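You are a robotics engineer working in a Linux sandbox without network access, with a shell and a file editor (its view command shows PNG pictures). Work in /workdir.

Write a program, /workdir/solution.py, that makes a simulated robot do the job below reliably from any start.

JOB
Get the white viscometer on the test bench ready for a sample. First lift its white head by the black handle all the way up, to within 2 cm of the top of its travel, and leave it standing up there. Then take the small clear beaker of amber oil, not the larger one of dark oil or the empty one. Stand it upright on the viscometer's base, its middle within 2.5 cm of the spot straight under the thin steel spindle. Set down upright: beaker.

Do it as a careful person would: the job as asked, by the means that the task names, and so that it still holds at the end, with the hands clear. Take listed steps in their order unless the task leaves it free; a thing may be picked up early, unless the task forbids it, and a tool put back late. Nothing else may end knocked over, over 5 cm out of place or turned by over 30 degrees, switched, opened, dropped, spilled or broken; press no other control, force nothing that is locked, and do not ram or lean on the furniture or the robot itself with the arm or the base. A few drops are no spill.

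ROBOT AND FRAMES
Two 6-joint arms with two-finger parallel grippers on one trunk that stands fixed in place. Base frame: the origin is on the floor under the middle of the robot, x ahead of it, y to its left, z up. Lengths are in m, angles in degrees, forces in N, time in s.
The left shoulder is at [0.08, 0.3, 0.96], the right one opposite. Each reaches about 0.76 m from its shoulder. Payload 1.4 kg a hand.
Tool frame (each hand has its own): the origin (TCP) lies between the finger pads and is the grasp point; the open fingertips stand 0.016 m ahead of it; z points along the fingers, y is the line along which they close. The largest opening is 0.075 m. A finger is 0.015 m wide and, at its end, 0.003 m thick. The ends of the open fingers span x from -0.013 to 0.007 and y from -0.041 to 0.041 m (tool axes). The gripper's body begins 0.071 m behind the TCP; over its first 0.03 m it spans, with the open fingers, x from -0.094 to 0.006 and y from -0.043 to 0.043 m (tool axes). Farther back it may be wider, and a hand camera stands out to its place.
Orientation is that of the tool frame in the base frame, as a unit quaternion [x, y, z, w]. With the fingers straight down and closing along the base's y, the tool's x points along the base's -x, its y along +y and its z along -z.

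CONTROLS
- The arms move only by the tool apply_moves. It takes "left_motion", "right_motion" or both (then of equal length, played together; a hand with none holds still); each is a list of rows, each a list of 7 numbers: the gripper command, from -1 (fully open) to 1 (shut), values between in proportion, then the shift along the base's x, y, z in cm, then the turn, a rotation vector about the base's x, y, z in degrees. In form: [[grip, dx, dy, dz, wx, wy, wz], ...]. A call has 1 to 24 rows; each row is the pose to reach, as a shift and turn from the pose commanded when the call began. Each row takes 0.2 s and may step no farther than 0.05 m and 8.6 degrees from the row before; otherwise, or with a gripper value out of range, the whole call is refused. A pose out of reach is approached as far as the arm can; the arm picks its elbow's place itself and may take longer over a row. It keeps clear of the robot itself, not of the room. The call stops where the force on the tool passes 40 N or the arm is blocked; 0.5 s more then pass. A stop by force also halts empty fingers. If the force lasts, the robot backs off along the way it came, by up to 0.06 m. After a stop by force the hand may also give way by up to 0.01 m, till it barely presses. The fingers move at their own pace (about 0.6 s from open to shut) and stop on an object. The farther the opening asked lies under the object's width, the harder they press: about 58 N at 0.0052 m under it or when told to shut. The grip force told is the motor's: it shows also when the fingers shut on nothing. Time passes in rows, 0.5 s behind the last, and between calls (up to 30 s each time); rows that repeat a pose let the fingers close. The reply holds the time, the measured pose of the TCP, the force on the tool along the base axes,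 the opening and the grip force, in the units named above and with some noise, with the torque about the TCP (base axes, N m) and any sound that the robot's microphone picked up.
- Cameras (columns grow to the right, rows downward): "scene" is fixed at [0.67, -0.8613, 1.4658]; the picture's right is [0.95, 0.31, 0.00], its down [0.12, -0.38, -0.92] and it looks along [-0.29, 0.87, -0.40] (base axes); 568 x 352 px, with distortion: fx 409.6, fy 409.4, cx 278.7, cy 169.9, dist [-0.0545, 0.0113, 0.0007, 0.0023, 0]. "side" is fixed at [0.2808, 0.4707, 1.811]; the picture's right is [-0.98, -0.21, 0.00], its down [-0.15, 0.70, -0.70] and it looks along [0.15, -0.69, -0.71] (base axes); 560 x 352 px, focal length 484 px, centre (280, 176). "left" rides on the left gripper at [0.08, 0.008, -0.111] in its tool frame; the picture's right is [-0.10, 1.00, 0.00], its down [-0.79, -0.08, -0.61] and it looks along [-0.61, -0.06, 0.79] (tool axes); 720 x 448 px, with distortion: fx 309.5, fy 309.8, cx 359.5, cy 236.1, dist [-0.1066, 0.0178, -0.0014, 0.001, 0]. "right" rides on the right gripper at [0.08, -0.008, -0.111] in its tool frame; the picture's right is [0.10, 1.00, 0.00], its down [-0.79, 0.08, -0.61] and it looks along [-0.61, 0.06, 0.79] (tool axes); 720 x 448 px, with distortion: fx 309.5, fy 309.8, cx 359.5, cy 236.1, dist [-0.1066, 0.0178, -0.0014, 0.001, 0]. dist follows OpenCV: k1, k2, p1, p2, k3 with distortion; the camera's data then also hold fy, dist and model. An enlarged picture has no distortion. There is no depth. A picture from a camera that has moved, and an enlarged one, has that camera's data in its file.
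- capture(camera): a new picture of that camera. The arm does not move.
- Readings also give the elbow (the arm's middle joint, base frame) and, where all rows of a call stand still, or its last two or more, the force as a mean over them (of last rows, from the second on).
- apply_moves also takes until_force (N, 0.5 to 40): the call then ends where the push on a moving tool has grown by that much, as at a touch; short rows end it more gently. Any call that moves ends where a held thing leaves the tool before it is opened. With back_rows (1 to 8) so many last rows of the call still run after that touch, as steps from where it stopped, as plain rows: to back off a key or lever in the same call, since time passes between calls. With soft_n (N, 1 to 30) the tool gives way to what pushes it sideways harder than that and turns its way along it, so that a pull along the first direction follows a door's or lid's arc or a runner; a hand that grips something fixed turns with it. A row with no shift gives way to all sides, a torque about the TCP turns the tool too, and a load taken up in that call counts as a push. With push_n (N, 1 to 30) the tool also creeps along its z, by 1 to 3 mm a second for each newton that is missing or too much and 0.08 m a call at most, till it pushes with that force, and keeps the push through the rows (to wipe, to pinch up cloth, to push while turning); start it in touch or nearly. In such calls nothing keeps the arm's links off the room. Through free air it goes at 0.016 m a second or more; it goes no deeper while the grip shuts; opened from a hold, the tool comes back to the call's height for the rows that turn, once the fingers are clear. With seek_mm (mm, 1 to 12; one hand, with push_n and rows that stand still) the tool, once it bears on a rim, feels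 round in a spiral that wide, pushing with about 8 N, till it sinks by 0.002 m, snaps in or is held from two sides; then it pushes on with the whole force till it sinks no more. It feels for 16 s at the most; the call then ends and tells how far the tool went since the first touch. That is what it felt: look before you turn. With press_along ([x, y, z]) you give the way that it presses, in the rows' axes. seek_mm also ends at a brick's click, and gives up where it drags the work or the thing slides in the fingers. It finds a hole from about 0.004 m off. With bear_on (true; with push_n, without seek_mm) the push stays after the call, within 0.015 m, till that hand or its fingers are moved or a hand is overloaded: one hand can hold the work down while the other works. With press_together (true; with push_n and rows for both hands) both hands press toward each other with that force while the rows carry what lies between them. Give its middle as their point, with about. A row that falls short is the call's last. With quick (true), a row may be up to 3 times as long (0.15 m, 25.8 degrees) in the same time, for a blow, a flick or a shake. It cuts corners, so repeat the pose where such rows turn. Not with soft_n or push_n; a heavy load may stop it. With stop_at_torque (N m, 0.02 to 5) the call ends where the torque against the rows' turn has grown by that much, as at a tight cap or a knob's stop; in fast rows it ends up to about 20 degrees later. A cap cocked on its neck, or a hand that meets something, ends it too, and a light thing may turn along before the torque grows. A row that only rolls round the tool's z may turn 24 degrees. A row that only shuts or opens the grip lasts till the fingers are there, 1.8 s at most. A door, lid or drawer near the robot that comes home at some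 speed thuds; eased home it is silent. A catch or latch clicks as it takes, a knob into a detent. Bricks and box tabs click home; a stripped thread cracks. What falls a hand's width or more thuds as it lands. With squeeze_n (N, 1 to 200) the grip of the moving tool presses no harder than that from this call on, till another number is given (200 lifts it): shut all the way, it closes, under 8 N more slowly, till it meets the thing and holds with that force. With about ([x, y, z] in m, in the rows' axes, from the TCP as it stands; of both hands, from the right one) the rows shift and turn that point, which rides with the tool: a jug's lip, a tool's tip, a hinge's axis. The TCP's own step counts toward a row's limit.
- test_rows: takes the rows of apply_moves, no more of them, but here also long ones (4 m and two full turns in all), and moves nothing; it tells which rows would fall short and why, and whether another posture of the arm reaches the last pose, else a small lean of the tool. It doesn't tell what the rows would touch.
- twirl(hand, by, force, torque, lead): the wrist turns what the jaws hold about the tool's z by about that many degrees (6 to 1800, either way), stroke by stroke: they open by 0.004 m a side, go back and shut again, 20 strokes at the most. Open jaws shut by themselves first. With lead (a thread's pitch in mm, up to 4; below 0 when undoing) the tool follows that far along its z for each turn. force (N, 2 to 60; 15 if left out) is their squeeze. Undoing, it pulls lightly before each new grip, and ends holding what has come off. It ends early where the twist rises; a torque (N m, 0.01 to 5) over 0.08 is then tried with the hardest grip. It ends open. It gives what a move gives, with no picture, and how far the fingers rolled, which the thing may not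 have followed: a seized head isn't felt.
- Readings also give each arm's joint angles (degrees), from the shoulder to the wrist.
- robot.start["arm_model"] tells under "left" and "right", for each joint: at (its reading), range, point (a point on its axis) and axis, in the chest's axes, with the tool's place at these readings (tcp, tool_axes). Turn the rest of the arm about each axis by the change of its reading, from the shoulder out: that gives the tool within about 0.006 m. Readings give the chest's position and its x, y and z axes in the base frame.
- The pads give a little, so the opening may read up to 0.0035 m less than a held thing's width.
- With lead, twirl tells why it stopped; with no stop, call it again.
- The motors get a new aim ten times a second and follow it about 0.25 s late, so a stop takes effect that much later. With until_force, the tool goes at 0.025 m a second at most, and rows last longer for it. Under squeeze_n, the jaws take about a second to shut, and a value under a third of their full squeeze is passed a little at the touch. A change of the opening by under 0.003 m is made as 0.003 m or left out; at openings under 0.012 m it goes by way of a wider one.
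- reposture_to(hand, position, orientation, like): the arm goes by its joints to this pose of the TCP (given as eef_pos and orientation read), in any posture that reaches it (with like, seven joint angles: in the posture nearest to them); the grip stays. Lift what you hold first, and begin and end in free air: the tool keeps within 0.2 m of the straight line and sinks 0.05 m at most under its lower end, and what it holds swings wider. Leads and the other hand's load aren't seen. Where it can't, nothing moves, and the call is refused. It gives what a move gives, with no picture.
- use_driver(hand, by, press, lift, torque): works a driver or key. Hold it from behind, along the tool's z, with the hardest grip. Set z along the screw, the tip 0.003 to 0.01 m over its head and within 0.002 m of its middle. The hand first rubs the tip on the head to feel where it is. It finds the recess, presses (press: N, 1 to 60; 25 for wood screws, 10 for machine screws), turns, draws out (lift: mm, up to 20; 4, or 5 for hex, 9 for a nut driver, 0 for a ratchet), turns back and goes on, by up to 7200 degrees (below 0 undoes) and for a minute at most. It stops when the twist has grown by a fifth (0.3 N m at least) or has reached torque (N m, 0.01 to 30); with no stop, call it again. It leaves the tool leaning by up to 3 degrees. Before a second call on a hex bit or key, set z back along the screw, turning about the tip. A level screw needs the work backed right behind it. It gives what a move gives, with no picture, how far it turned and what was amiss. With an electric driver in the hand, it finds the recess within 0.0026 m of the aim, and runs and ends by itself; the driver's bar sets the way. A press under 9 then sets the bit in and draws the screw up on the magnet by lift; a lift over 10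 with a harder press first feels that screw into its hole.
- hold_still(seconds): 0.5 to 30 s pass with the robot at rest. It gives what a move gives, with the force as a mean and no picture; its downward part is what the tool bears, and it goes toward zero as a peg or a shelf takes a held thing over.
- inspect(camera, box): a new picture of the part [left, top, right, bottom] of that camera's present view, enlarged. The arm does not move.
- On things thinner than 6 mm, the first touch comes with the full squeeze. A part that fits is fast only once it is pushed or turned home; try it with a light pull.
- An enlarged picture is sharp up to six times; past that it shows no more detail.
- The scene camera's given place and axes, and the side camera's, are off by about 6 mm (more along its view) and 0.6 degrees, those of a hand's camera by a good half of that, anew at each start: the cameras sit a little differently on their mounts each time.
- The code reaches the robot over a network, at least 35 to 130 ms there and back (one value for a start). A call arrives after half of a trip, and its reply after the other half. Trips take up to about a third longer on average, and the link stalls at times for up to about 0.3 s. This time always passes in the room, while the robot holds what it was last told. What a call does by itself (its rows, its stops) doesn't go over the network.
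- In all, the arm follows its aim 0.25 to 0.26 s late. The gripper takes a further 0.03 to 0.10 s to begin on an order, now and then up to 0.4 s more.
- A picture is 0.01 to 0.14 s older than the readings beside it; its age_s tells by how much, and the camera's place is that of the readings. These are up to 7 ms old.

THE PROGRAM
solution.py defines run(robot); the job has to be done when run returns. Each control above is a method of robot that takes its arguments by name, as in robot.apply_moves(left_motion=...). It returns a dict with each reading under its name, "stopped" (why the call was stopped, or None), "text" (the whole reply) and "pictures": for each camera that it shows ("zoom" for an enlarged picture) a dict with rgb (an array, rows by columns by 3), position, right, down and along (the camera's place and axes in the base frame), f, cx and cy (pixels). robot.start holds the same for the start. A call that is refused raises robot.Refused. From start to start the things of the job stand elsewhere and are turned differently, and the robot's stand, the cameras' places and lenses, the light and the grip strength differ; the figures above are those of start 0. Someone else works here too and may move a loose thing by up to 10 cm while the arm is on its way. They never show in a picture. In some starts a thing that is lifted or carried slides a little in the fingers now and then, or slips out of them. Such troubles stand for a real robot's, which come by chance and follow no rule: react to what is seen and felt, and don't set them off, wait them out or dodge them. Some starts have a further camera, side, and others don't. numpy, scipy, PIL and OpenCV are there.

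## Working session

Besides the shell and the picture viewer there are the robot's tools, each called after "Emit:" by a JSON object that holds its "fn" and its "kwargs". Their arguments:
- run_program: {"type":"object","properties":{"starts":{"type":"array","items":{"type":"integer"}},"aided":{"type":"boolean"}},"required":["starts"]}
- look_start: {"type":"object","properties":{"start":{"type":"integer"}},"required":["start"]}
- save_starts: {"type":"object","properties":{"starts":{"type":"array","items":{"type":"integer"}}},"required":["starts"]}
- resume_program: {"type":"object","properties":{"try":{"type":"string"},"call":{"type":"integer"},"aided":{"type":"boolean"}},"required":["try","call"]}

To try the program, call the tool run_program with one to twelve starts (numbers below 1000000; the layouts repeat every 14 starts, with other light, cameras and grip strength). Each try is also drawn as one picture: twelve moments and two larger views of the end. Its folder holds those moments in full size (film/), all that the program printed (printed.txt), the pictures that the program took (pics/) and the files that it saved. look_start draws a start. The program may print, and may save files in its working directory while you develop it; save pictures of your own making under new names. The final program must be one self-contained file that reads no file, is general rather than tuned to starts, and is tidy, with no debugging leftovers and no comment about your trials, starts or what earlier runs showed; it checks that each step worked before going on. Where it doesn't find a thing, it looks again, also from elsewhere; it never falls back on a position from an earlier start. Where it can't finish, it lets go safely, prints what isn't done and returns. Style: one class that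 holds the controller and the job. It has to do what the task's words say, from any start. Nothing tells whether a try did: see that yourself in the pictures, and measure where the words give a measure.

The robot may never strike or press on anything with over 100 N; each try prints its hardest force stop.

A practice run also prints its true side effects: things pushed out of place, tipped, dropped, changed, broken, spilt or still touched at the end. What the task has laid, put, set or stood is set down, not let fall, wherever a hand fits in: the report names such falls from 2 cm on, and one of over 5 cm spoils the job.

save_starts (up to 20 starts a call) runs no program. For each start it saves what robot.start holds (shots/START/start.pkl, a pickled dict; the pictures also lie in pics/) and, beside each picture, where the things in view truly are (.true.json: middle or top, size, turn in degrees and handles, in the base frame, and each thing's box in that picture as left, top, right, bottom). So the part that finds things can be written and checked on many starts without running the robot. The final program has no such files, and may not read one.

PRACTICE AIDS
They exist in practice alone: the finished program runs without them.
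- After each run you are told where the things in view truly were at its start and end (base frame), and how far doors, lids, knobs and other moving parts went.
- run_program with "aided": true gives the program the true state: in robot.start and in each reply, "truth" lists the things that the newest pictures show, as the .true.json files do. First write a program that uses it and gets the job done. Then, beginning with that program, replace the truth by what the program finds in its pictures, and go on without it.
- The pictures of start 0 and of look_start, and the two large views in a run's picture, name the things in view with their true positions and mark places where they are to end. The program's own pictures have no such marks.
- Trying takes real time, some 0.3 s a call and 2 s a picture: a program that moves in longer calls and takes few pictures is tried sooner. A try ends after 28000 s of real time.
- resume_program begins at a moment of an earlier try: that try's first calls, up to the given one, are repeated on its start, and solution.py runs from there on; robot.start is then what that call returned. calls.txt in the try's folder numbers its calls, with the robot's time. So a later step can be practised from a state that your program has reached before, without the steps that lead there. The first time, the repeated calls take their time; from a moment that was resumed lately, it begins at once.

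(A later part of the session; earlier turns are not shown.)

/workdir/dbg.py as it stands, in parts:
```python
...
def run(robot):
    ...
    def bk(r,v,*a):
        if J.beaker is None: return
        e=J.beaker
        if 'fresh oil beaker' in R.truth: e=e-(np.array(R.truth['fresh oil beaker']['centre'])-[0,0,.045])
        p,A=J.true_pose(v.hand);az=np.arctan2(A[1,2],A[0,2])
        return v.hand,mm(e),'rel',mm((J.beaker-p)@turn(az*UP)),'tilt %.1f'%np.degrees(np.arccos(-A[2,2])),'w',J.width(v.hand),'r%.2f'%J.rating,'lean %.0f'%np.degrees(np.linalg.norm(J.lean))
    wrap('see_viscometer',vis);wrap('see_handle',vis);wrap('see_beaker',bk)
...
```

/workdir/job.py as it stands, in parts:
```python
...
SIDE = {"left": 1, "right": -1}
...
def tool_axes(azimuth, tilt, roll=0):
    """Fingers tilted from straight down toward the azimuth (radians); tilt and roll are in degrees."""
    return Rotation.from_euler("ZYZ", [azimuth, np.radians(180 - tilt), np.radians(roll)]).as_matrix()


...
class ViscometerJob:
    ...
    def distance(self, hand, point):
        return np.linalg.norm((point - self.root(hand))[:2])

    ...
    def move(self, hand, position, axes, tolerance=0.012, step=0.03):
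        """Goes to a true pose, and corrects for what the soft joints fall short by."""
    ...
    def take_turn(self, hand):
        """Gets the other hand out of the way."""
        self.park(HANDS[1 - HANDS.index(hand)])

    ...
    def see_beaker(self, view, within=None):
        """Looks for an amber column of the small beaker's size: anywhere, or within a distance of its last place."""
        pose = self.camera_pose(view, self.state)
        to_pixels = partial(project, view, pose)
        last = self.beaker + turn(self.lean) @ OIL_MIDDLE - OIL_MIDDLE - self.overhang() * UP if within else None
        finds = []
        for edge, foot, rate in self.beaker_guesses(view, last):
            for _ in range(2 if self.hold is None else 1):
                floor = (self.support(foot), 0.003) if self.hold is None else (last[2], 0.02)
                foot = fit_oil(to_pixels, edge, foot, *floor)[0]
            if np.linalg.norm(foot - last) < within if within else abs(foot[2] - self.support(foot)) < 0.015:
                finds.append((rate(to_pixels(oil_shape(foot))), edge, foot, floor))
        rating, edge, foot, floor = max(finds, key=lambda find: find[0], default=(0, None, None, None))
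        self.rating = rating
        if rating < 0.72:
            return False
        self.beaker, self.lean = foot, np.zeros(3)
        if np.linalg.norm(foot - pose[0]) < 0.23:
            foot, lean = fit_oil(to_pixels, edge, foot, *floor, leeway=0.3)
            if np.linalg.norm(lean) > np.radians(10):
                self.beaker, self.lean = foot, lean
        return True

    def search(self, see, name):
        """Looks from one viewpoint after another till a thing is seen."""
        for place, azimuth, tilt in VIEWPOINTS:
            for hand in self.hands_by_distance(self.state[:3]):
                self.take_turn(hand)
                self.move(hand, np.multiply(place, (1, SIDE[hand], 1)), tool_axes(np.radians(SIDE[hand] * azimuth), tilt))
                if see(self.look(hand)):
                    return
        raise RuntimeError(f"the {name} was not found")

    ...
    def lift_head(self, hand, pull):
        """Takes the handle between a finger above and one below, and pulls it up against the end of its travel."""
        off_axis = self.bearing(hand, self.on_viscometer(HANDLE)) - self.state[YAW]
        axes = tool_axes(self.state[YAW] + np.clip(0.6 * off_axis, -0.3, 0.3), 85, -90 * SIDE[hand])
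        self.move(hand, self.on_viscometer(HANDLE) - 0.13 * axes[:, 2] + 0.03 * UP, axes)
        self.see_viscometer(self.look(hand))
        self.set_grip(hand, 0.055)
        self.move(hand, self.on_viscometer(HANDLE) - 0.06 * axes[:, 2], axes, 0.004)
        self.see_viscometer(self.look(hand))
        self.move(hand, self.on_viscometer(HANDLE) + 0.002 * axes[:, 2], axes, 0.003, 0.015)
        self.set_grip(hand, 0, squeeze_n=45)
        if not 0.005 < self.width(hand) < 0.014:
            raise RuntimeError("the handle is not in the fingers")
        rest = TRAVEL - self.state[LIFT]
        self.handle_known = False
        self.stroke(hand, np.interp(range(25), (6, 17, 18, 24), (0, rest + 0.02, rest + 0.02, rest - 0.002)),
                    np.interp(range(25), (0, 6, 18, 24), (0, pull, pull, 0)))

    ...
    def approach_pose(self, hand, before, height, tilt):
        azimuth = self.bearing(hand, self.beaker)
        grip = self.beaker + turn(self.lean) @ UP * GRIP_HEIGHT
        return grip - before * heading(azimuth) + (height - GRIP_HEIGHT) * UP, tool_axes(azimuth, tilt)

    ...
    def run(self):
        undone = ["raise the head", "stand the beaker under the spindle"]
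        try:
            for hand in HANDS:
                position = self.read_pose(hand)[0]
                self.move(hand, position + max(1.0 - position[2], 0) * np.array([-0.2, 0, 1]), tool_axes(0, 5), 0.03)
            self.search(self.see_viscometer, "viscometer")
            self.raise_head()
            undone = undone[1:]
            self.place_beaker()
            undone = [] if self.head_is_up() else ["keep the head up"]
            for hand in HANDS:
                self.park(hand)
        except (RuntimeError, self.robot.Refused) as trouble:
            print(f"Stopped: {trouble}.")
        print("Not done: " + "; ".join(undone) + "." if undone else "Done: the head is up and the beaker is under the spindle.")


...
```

Emit:
{"fn": "run_program", "kwargs": {"starts": [112,111,113,114], "aided": true}}

```text
start 112: the program ran to its end; ended at 122 s after 90 calls; force stops 0; side effects: none; picture: runs/018_start112/film.png
truly, at the start (base frame, m): viscometer head middle [0.623, -0.2, 1.05], slid to 0.105 (shut 0.0, open 0.105); fresh oil beaker middle [0.502, -0.032, 0.905], turned -28.0 degrees; viscometer pad top [0.59, -0.2, 0.876], turned 90.0 degrees; red cartridge plunger middle [0.41, 0.47, 0.931], slid to -0.0 (shut 0.0, open 0.026); empty beaker middle [0.41, -0.331, 0.905], turned -90.0 degrees; spring cartridge middle [0.41, 0.47, 0.887], turned -90.0 degrees; particle counter door middle [0.491, -0.578, 1.004], turned to 0.0 degrees (shut 0.0, open 110.0); green cartridge plunger middle [0.41, 0.57, 0.931], slid to -0.0 (shut 0.0, open 0.026); spring cartridge middle [0.41, 0.57, 0.887], turned -90.0 degrees; spring tester crosshead middle [0.61, 0.5, 1.041], slid to 0.0 (shut 0.0, open 0.06); bench scale tare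 button middle [0.604, 0.145, 0.879], slid to -0.0 (shut 0.0, open 0.002); sipper probe middle [0.59, -0.575, 1.17], slid to 0.0 (shut 0.0, open 0.155); viscometer button middle [0.56, -0.265, 0.884], slid to -0.0 (shut 0.0, open 0.005); particle counter button middle [0.491, -0.762, 0.97], slid to -0.0 (shut 0.0, open 0.005); spring tester handwheel middle [0.645, 0.495, 1.155], turned to 0.0 degrees (shut 0.0, open 1080.0); bench scale middle [0.69, 0.2, 0.869], turned -90.0 degrees
truly, at the end (base frame, m): viscometer head middle [0.623, -0.2, 1.155], slid to 0.0 (shut 0.0, open 0.105); fresh oil beaker middle [0.595, -0.197, 0.921], turned -56.0 degrees; viscometer pad top [0.59, -0.2, 0.876], turned 90.0 degrees; empty beaker middle [0.41, -0.331, 0.905], turned -90.0 degrees; red cartridge plunger middle [0.41, 0.47, 0.931], slid to -0.0 (shut 0.0, open 0.026); viscometer spindle middle [0.59, -0.2, 1.024], turned to 0.0 degrees (shut 0.0, open 360.0); particle counter door middle [0.491, -0.578, 1.004], turned to 0.0 degrees (shut 0.0, open 110.0); viscometer button middle [0.56, -0.265, 0.884], slid to -0.0 (shut 0.0, open 0.005); spring tester crosshead middle [0.61, 0.5, 1.041], slid to 0.0 (shut 0.0, open 0.06); sipper probe middle [0.59, -0.575, 1.17], slid to 0.0 (shut 0.0, open 0.155); spring tester handwheel middle [0.645, 0.495, 1.155], turned to 0.0 degrees (shut 0.0, open 1080.0)
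truly, parts that move: viscometer head slides from 0 (shut) to 105 (open) mm: 105 at the start, 0 to 105 on the way, 0 at the end; red cartridge plunger slides from 0 (shut) to 26 (open) mm: -0 at the start, -0 to -0 on the way, -0 at the end; particle counter door turns from 0 (shut) to 110 (open) degrees: 0 at the start, 0 to 0 on the way, 0 at the end; green cartridge plunger slides from 0 (shut) to 26 (open) mm: -0 at the start, -0 to -0 on the way, -0 at the end; spring tester crosshead slides from 0 (shut) to 60 (open) mm: 0 at the start, 0 to 0 on the way, 0 at the end; bench scale tare button slides from 0 (shut) to 2 (open) mm: -0 at the start, -0 to -0 on the way, -0 at the end; sipper probe slides from 0 (shut) to 155 (open) mm: 0 at the start, 0 to 0 on the way, 0 at the end; viscometer button slides from 0 (shut) to 5 (open) mm: -0 at the start, -0 to -0 on the way, -0 at the end
Letting go to try again: the beaker has slid down in the fingers.
Done: the head is up and the beaker is under the spindle.

start 111: the program ran to its end; ended at 103 s after 61 calls; force stops 0; side effects: none; picture: runs/018_start111/film.png
truly, at the start (base frame, m): viscometer head middle [0.773, -0.05, 1.05], slid to 0.105 (shut 0.0, open 0.105); fresh oil beaker middle [0.516, 0.122, 0.905], turned 61.0 degrees; viscometer pad top [0.74, -0.05, 0.876], turned 90.0 degrees; empty beaker middle [0.56, -0.182, 0.905], turned -90.0 degrees; particle counter door middle [0.641, -0.428, 1.004], turned to 0.0 degrees (shut 0.0, open 110.0); switches drawer middle [0.68, -0.255, 0.682], slid to 0.0 (shut 0.0, open 0.384); spring cartridge middle [0.56, 0.62, 0.887], turned -90.0 degrees; viscometer button middle [0.71, -0.115, 0.884], slid to -0.0 (shut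 0.0, open 0.005); red cartridge plunger middle [0.56, 0.62, 0.931], slid to -0.0 (shut 0.0, open 0.026); viscometer spindle middle [0.74, -0.05, 0.919], turned to 0.0 degrees (shut 0.0, open 360.0); aluminium test block middle [0.618, -0.607, 0.676], turned -85.0 degrees; bench scale middle [0.84, 0.35, 0.869], turned -90.0 degrees
truly, at the end (base frame, m): viscometer head middle [0.773, -0.05, 1.155], slid to 0.0 (shut 0.0, open 0.105); fresh oil beaker middle [0.739, -0.046, 0.921], turned 30.0 degrees; viscometer pad top [0.74, -0.05, 0.876], turned 90.0 degrees; empty beaker middle [0.56, -0.182, 0.905], turned -90.0 degrees; particle counter door middle [0.641, -0.428, 1.004], turned to 0.0 degrees (shut 0.0, open 110.0); red cartridge plunger middle [0.56, 0.62, 0.931], slid to -0.0 (shut 0.0, open 0.026)
truly, parts that move: viscometer head slides from 0 (shut) to 105 (open) mm: 105 at the start, 0 to 105 on the way, 0 at the end; particle counter door turns from 0 (shut) to 110 (open) degrees: 0 at the start, 0 to 0 on the way, 0 at the end; switches drawer slides from 0 (shut) to 384 (open) mm: 0 at the start, 0 to 0 on the way, 0 at the end; viscometer button slides from 0 (shut) to 5 (open) mm: -0 at the start, -0 to -0 on the way, -0 at the end; red cartridge plunger slides from 0 (shut) to 26 (open) mm: -0 at the start, -0 to -0 on the way, -0 at the end; viscometer spindle turns from 0 (shut) to 360 (open) degrees: 0 at the start, 0 to 0 on the way, 0 at the end; sipper probe slides from 0 (shut) to 155 (open) mm: 0 at the start, 0 to 0 on the way, 0 at the end; bench scale tare button slides from 0 (shut) to 2 (open) mm: -0 at the start, -0 to -0 on the way, -0 at the end
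Done: the head is up and the beaker is under the spindle.

start 113: the program ran to its end; ended at 92 s after 61 calls; force stops 0; side effects: none; picture: runs/018_start113/film.png
truly, at the start (base frame, m): viscometer head middle [0.623, -0.1, 1.05], slid to 0.105 (shut 0.0, open 0.105); fresh oil beaker middle [0.405, -0.022, 0.905], turned 43.0 degrees; viscometer pad top [0.59, -0.1, 0.876], turned 90.0 degrees; empty beaker middle [0.445, -0.28, 0.905], turned -90.0 degrees; bench scale tare button middle [0.604, 0.245, 0.879], slid to -0.0 (shut 0.0, open 0.002); spring cartridge middle [0.41, 0.57, 0.887], turned -90.0 degrees; particle counter door middle [0.491, -0.478, 1.004], turned to 0.0 degrees (shut 0.0, open 110.0); bench scale middle [0.69, 0.3, 0.869], turned -90.0 degrees; switches drawer middle [0.53, -0.305, 0.682], slid to 0.0 (shut 0.0, open 0.384); viscometer spindle middle [0.59, -0.1, 0.919], turned to 0.0 degrees (shut 0.0, open 360.0); spring tester crosshead middle [0.61, 0.6, 1.041], slid to 0.0 (shut 0.0, open 0.06); used oil beaker middle [0.725, -0.3, 0.915], turned -90.0 degrees; aluminium test block middle [0.403, -0.654, 0.676], turned -93.0 degrees; sipper probe middle [0.59, -0.475, 1.17], slid to 0.0 (shut 0.0, open 0.155)
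truly, at the end (base frame, m): viscometer head middle [0.623, -0.1, 1.155], slid to 0.0 (shut 0.0, open 0.105); fresh oil beaker middle [0.592, -0.101, 0.921], turned 11.0 degrees; viscometer pad top [0.59, -0.1, 0.876], turned 90.0 degrees; empty beaker middle [0.445, -0.28, 0.905], turned -90.0 degrees; particle counter door middle [0.491, -0.478, 1.004], turned to 0.0 degrees (shut 0.0, open 110.0); sipper probe middle [0.59, -0.475, 1.17], slid to 0.0 (shut 0.0, open 0.155); viscometer button middle [0.56, -0.165, 0.884], slid to -0.0 (shut 0.0, open 0.005); green cartridge plunger middle [0.41, 0.67, 0.931], slid to -0.0 (shut 0.0, open 0.026); viscometer spindle middle [0.59, -0.1, 1.024], turned to 0.0 degrees (shut 0.0, open 360.0); bench scale tare button middle [0.604, 0.245, 0.879], slid to -0.0 (shut 0.0, open 0.002); particle counter button middle [0.491, -0.662, 0.97], slid to -0.0 (shut 0.0, open 0.005); spring tester crosshead middle [0.61, 0.6, 1.041], slid to 0.0 (shut 0.0, open 0.06)
truly, parts that move: viscometer head slides from 0 (shut) to 105 (open) mm: 105 at the start, 0 to 105 on the way, 0 at the end; bench scale tare button slides from 0 (shut) to 2 (open) mm: -0 at the start, -0 to -0 on the way, -0 at the end; particle counter door turns from 0 (shut) to 110 (open) degrees: 0 at the start, 0 to 0 on the way, 0 at the end; switches drawer slides from 0 (shut) to 384 (open) mm: 0 at the start, 0 to 0 on the way, 0 at the end; viscometer spindle turns from 0 (shut) to 360 (open) degrees: 0 at the start, 0 to 0 on the way, 0 at the end; spring tester crosshead slides from 0 (shut) to 60 (open) mm: 0 at the start, 0 to 0 on the way, 0 at the end; sipper probe slides from 0 (shut) to 155 (open) mm: 0 at the start, 0 to 0 on the way, 0 at the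 end; spring tester handwheel turns from 0 (shut) to 1080 (open) degrees: 0 at the start, 0 to 0 on the way, 0 at the end
Done: the head is up and the beaker is under the spindle.

start 114: the program ran to its end; ended at 88 s after 61 calls; force stops 0; side effects: none; picture: runs/018_start114/film.png
truly, at the start (base frame, m): viscometer head middle [0.623, -0.2, 1.05], slid to 0.105 (shut 0.0, open 0.105); fresh oil beaker middle [0.449, 0.035, 0.905], turned -26.0 degrees; viscometer pad top [0.59, -0.2, 0.876], turned 90.0 degrees; red cartridge plunger middle [0.41, 0.47, 0.931], slid to -0.0 (shut 0.0, open 0.026); spring cartridge middle [0.41, 0.47, 0.887], turned -90.0 degrees; empty beaker middle [0.41, -0.323, 0.905], turned -90.0 degrees; particle counter door middle [0.491, -0.578, 1.004], turned to 0.0 degrees (shut 0.0, open 110.0); green cartridge plunger middle [0.41, 0.57, 0.931], slid to -0.0 (shut 0.0, open 0.026); spring cartridge middle [0.41, 0.57, 0.887], turned -90.0 degrees; spring tester crosshead middle [0.61, 0.5, 1.041], slid to 0.0 (shut 0.0, open 0.06); bench scale tare button middle [0.604, 0.145, 0.879], slid to -0.0 (shut 0.0, open 0.002); sipper probe middle [0.59, -0.575, 1.17], slid to 0.0 (shut 0.0, open 0.155); particle counter button middle [0.491, -0.762, 0.97], slid to -0.0 (shut 0.0, open 0.005); viscometer button middle [0.56, -0.265, 0.884], slid to -0.0 (shut 0.0, open 0.005); spring tester handwheel middle [0.645, 0.495, 1.155], turned to 0.0 degrees (shut 0.0, open 1080.0); bench scale middle [0.69, 0.2, 0.869], turned -90.0 degrees
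truly, at the end (base frame, m): viscometer head middle [0.623, -0.2, 1.155], slid to 0.0 (shut 0.0, open 0.105); fresh oil beaker middle [0.597, -0.197, 0.921], turned -68.0 degrees; viscometer pad top [0.59, -0.2, 0.876], turned 90.0 degrees; empty beaker middle [0.41, -0.323, 0.905], turned -90.0 degrees; red cartridge plunger middle [0.41, 0.47, 0.931], slid to -0.0 (shut 0.0, open 0.026); spring cartridge middle [0.41, 0.47, 0.887], turned -90.0 degrees; green cartridge plunger middle [0.41, 0.57, 0.931], slid to -0.0 (shut 0.0, open 0.026); particle counter door middle [0.491, -0.578, 1.004], turned to 0.0 degrees (shut 0.0, open 110.0); spring cartridge middle [0.41, 0.57, 0.887], turned -90.0 degrees; viscometer spindle middle [0.59, -0.2, 1.024], turned to 0.0 degrees (shut 0.0, open 360.0); viscometer button middle [0.56, -0.265, 0.884], slid to -0.0 (shut 0.0, open 0.005); spring tester crosshead middle [0.61, 0.5, 1.041], slid to 0.0 (shut 0.0, open 0.06); sipper probe middle [0.59, -0.575, 1.17], slid to 0.0 (shut 0.0, open 0.155); spring tester handwheel middle [0.645, 0.495, 1.155], turned to 0.0 degrees (shut 0.0, open 1080.0); bench scale tare button middle [0.604, 0.145, 0.879], slid to -0.0 (shut 0.0, open 0.002)
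truly, parts that move: viscometer head slides from 0 (shut) to 105 (open) mm: 105 at the start, 0 to 105 on the way, 0 at the end; red cartridge plunger slides from 0 (shut) to 26 (open) mm: -0 at the start, -0 to -0 on the way, -0 at the end; particle counter door turns from 0 (shut) to 110 (open) degrees: 0 at the start, 0 to 0 on the way, 0 at the end; green cartridge plunger slides from 0 (shut) to 26 (open) mm: -0 at the start, -0 to -0 on the way, -0 at the end; spring tester crosshead slides from 0 (shut) to 60 (open) mm: 0 at the start, 0 to 0 on the way, 0 at the end; bench scale tare button slides from 0 (shut) to 2 (open) mm: -0 at the start, -0 to -0 on the way, -0 at the end; sipper probe slides from 0 (shut) to 155 (open) mm: 0 at the start, 0 to 0 on the way, 0 at the end; particle counter button slides from 0 (shut) to 5 (open) mm: -0 at the start, -0 to -0 on the way, -0 at the end
Done: the head is up and the beaker is under the spindle.
```

```bash
cd /workdir; python3 - <<'E'
s=open('job.py').read()
def rep(a,b):
    global s
    assert s.count(a)==1,(s.count(a),a)
    s=s.replace(a,b)
rep("        self.rating = rating\n","")
rep("""        grip = self.beaker + turn""","""        before = np.clip(self.distance(hand, self.beaker) - 0.27, 0.4 * before, before)
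        grip = self.beaker + turn""")
rep("""                self.move(hand, np.multiply(place, (1, SIDE[hand], 1)), tool_axes(np.radians(SIDE[hand] * azimuth), tilt))
""","""                axes = tool_axes(np.radians(SIDE[hand] * azimuth), tilt)
                self.move(hand, np.multiply(place, (1, SIDE[hand], 1)), axes)
""")
rep("""        print("Not done: " + "; ".join(undone) + "." if undone else "Done: the head is up and the beaker is under the spindle.")
""","""        if undone:
            print(f"Not done: {'; '.join(undone)}.")
        else:
            print("Done: the head is up and the beaker stands under the spindle.")
""")
open('job.py','w').write(s)
d=open('dbg.py').read()
d=d.replace("'r%.2f'%J.rating,","")
open('dbg.py','w').write(d)
E
awk 'length>120{print FILENAME": "FNR": "length}' job.py; python3 -m pyflakes job.py 2>&1 | head; sed -n '/# The beaker$/,$p' job.py
```

```text
python3.13: No module named pyflakes
    # The beaker

    def approach_pose(self, hand, before, height, tilt):
        azimuth = self.bearing(hand, self.beaker)
        before = np.clip(self.distance(hand, self.beaker) - 0.27, 0.4 * before, before)
        grip = self.beaker + turn(self.lean) @ UP * GRIP_HEIGHT
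        return grip - before * heading(azimuth) + (height - GRIP_HEIGHT) * UP, tool_axes(azimuth, tilt)

    def can_take(self, hand):
        return all(self.elbow_bend(hand, *self.approach_pose(hand, *stage[:3])) > 25 for stage in APPROACH)

    def pick_up(self, hand):
        """Closes in on the beaker by stages, with a look after each, and lifts it just clear."""
        self.take_turn(hand)
        self.hover(hand, self.beaker, 0.19, 0.19, 35)
        view = self.look(hand)
        self.see_viscometer(view)
        if not self.see_beaker(view, 0.04):
            raise RuntimeError("the beaker is not where it was")
        for before, height, tilt, tolerance in APPROACH:
            self.move(hand, *self.approach_pose(hand, before, height, tilt), tolerance, max(0.012, 0.25 * before))
            if not self.see_beaker(self.look(hand), 0.014 + 0.2 * before):
                raise RuntimeError("the beaker is not where it was")
        self.set_grip(hand, 0, squeeze_n=25)
        self.check_hold(hand)
        self.command[hand] = self.read_pose(hand)
        self.stroke(hand, np.interp(range(7), (3, 6), (0, CLEARANCE)), np.interp(range(7), (0, 3), (0, BEAKER_LOAD)))
        self.check_hold(hand)

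    def check_hold(self, hand):
        """Checks that the beaker is in the fingers, and measures where its foot hangs in the tool frame."""
        position, axes = self.true_pose(hand)
        if self.hold is not None:
            self.beaker = position + axes @ self.hold
        if self.width(hand) < 2 * BEAKER_RADIUS - 0.006 or not self.see_beaker(self.look(hand), 0.045):
            raise RuntimeError("the beaker is not in the fingers")
        self.hold = (self.beaker - position) @ axes
        if position[2] - self.beaker[2] > GRIP_HEIGHT + 0.016:
            raise RuntimeError("the beaker has slid down in the fingers")

    def placing(self, hand, goal):
        """A place at the goal or just short of it, and an azimuth, that leave the elbow as well bent as may be."""
        bearing = self.bearing(hand, goal)
        for bend in (42, 36, 30):
            for short, share in ((0, 0.3), (0.004, 0.3), (0.004, 0.6), (0.007, 0.6), (0.01, 0.6), (0.012, 0.8)):
                place, azimuth = goal - short * heading(bearing), share * bearing + (1 - share) * self.state[YAW]
                if self.elbow_bend(hand, place + (GRIP_HEIGHT + CLEARANCE) * UP, tool_axes(azimuth, CARRY_TILT)) > bend:
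                    return place, azimuth
        return None

    def route(self, goal):
        """Short stages from the beaker to a goal; they enter the base from its front and never end over its edge."""
        start, end = self.from_spot(self.beaker)[:2], self.from_spot(goal)[:2]
        points = [start]

        def extend(corner):
            count = int(np.linalg.norm(corner - points[-1]) / 0.06) + 1
            points.extend(np.linspace(points[-1], corner, count + 1)[1:])

        if self.support(self.beaker) == self.state[2]:
            extend(start + 0.2 * (end - start))
        elif start[0] > -0.12:
            extend((-0.135, start[1]))
        if self.support(self.beaker) < self.support(goal):
            extend((-0.135, np.clip(start[1], -0.03, 0.03)))
            points.append(np.array([-0.06, 0]))
        extend(end)
        return self.on_viscometer(np.c_[points, np.zeros(len(points))])

    def overhang(self):
        """How far the beaker's lowest point lies under the middle of its foot."""
        return BEAKER_RADIUS * np.linalg.norm(self.lean)

    def carry_to(self, hand, point, height, axes):
        self.move(hand, np.r_[point[:2], height + self.overhang()] - axes @ self.hold, axes, 0.005, 0.01)
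        self.check_hold(hand)

    def stand_up(self, hand):
        """Takes a leaning beaker to the open bench and turns it upright, unless that would lower the hand's camera."""
        x, y, _ = self.from_spot(self.beaker)
        point = self.on_viscometer((min(x, -0.15), y, 0))
        axes = self.true_pose(hand)[1]
        self.carry_to(hand, point, self.beaker[2], axes)
        upright = turn(-self.lean) @ axes
        self.carry_to(hand, point, self.support(point) + CLEARANCE, upright if upright[2, 2] < axes[2, 2] else axes)

    def carry(self, hand):
        """Carries the beaker low and upright to the spot or, if that is out of reach, to before the viscometer."""
        placing = self.placing(hand, self.state[:3]) or self.placing(hand, self.on_viscometer((-0.17, 0, 0)))
        if placing is None:
            raise RuntimeError("the viscometer is out of reach")
        goal, last = placing
        points = self.route(goal)
        floors = [self.support(point, BEAKER_RADIUS + 0.015) for point in points]
        azimuths = np.linspace(self.bearing(hand, self.beaker), last, len(points))
        for i, (point, azimuth) in enumerate(zip(points, azimuths)):
            if self.lean.any():
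                self.stand_up(hand)
                raise RuntimeError("the beaker leaned in the fingers")
            clearance = np.interp(np.linalg.norm(self.from_spot(point)), (0.03, 0.09), (0.01, CLEARANCE))
            self.carry_to(hand, point, max(floors[max(i - 1, 0):i + 2]) + clearance, tool_axes(azimuth, CARRY_TILT))

    def set_down(self, hand):
        """Lowers the beaker onto what is under it, and takes back the command's lead till the hand is slack."""
        position, axes = self.true_pose(hand)
        foot = position + axes @ self.hold
        for gap in (max(foot[2] - self.overhang() - self.support(foot, 0.01), 0), 0):
            (position, axes), (aim, facing) = self.read_pose(hand), self.command[hand]
            self.shift(hand, position - gap * UP - aim, turn_between(facing, axes), 0.004)

    def bring_beaker(self, hand):
        self.pick_up(hand)
        self.carry(hand)

    def beaker_is_placed(self):
        return np.linalg.norm(self.from_spot(self.beaker)[:2]) < 0.02

    def place_beaker(self):
        hands = self.hands_by_distance(self.state[:3])
        self.search(self.see_beaker, "beaker of amber oil")
        for _ in range(12):
            hand = next(filter(self.can_take, hands), None)
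            if hand is None:
                raise RuntimeError("the beaker is out of reach")
            self.attempt(hand, partial(self.bring_beaker, hand))
            if not self.see_beaker(self.inspect_viscometer(hands[0])):
                self.search(self.see_beaker, "beaker of amber oil")
            if self.beaker_is_placed():
                return
        raise RuntimeError("the beaker does not get to the spot")

    # The job

    def attempt(self, hand, step):
        """Tries a step and lets go afterward, however it went."""
        try:
            step()
        except (RuntimeError, self.robot.Refused) as trouble:
            print(f"Letting go to try again: {trouble}.")
        self.let_go(hand)

    def run(self):
        undone = ["raise the head", "stand the beaker under the spindle"]
        try:
            for hand in HANDS:
                position = self.read_pose(hand)[0]
                self.move(hand, position + max(1.0 - position[2], 0) * np.array([-0.2, 0, 1]), tool_axes(0, 5), 0.03)
            self.search(self.see_viscometer, "viscometer")
            self.raise_head()
            undone = undone[1:]
            self.place_beaker()
            undone = [] if self.head_is_up() else ["keep the head up"]
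            for hand in HANDS:
                self.park(hand)
        except (RuntimeError, self.robot.Refused) as trouble:
            print(f"Stopped: {trouble}.")
        if undone:
            print(f"Not done: {'; '.join(undone)}.")
        else:
            print("Done: the head is up and the beaker stands under the spindle.")


def run(robot):
    ViscometerJob(robot).run()
```

```bash
cd /workdir; python3 - <<'E'
s=open('job.py').read()
def rep(a,b):
    global s
    assert s.count(a)==1,(s.count(a),a)
    s=s.replace(a,b)
rep("for bend in (42, 36, 30):","for bend in (42, 36, 30, 20):")
rep("""        off_axis = self.bearing""","""        self.take_turn(hand)
        off_axis = self.bearing""")
open('job.py','w').write(s)
E
cp job.py solution.py; python3 -c "import solution"
```

```text
(no output)
```

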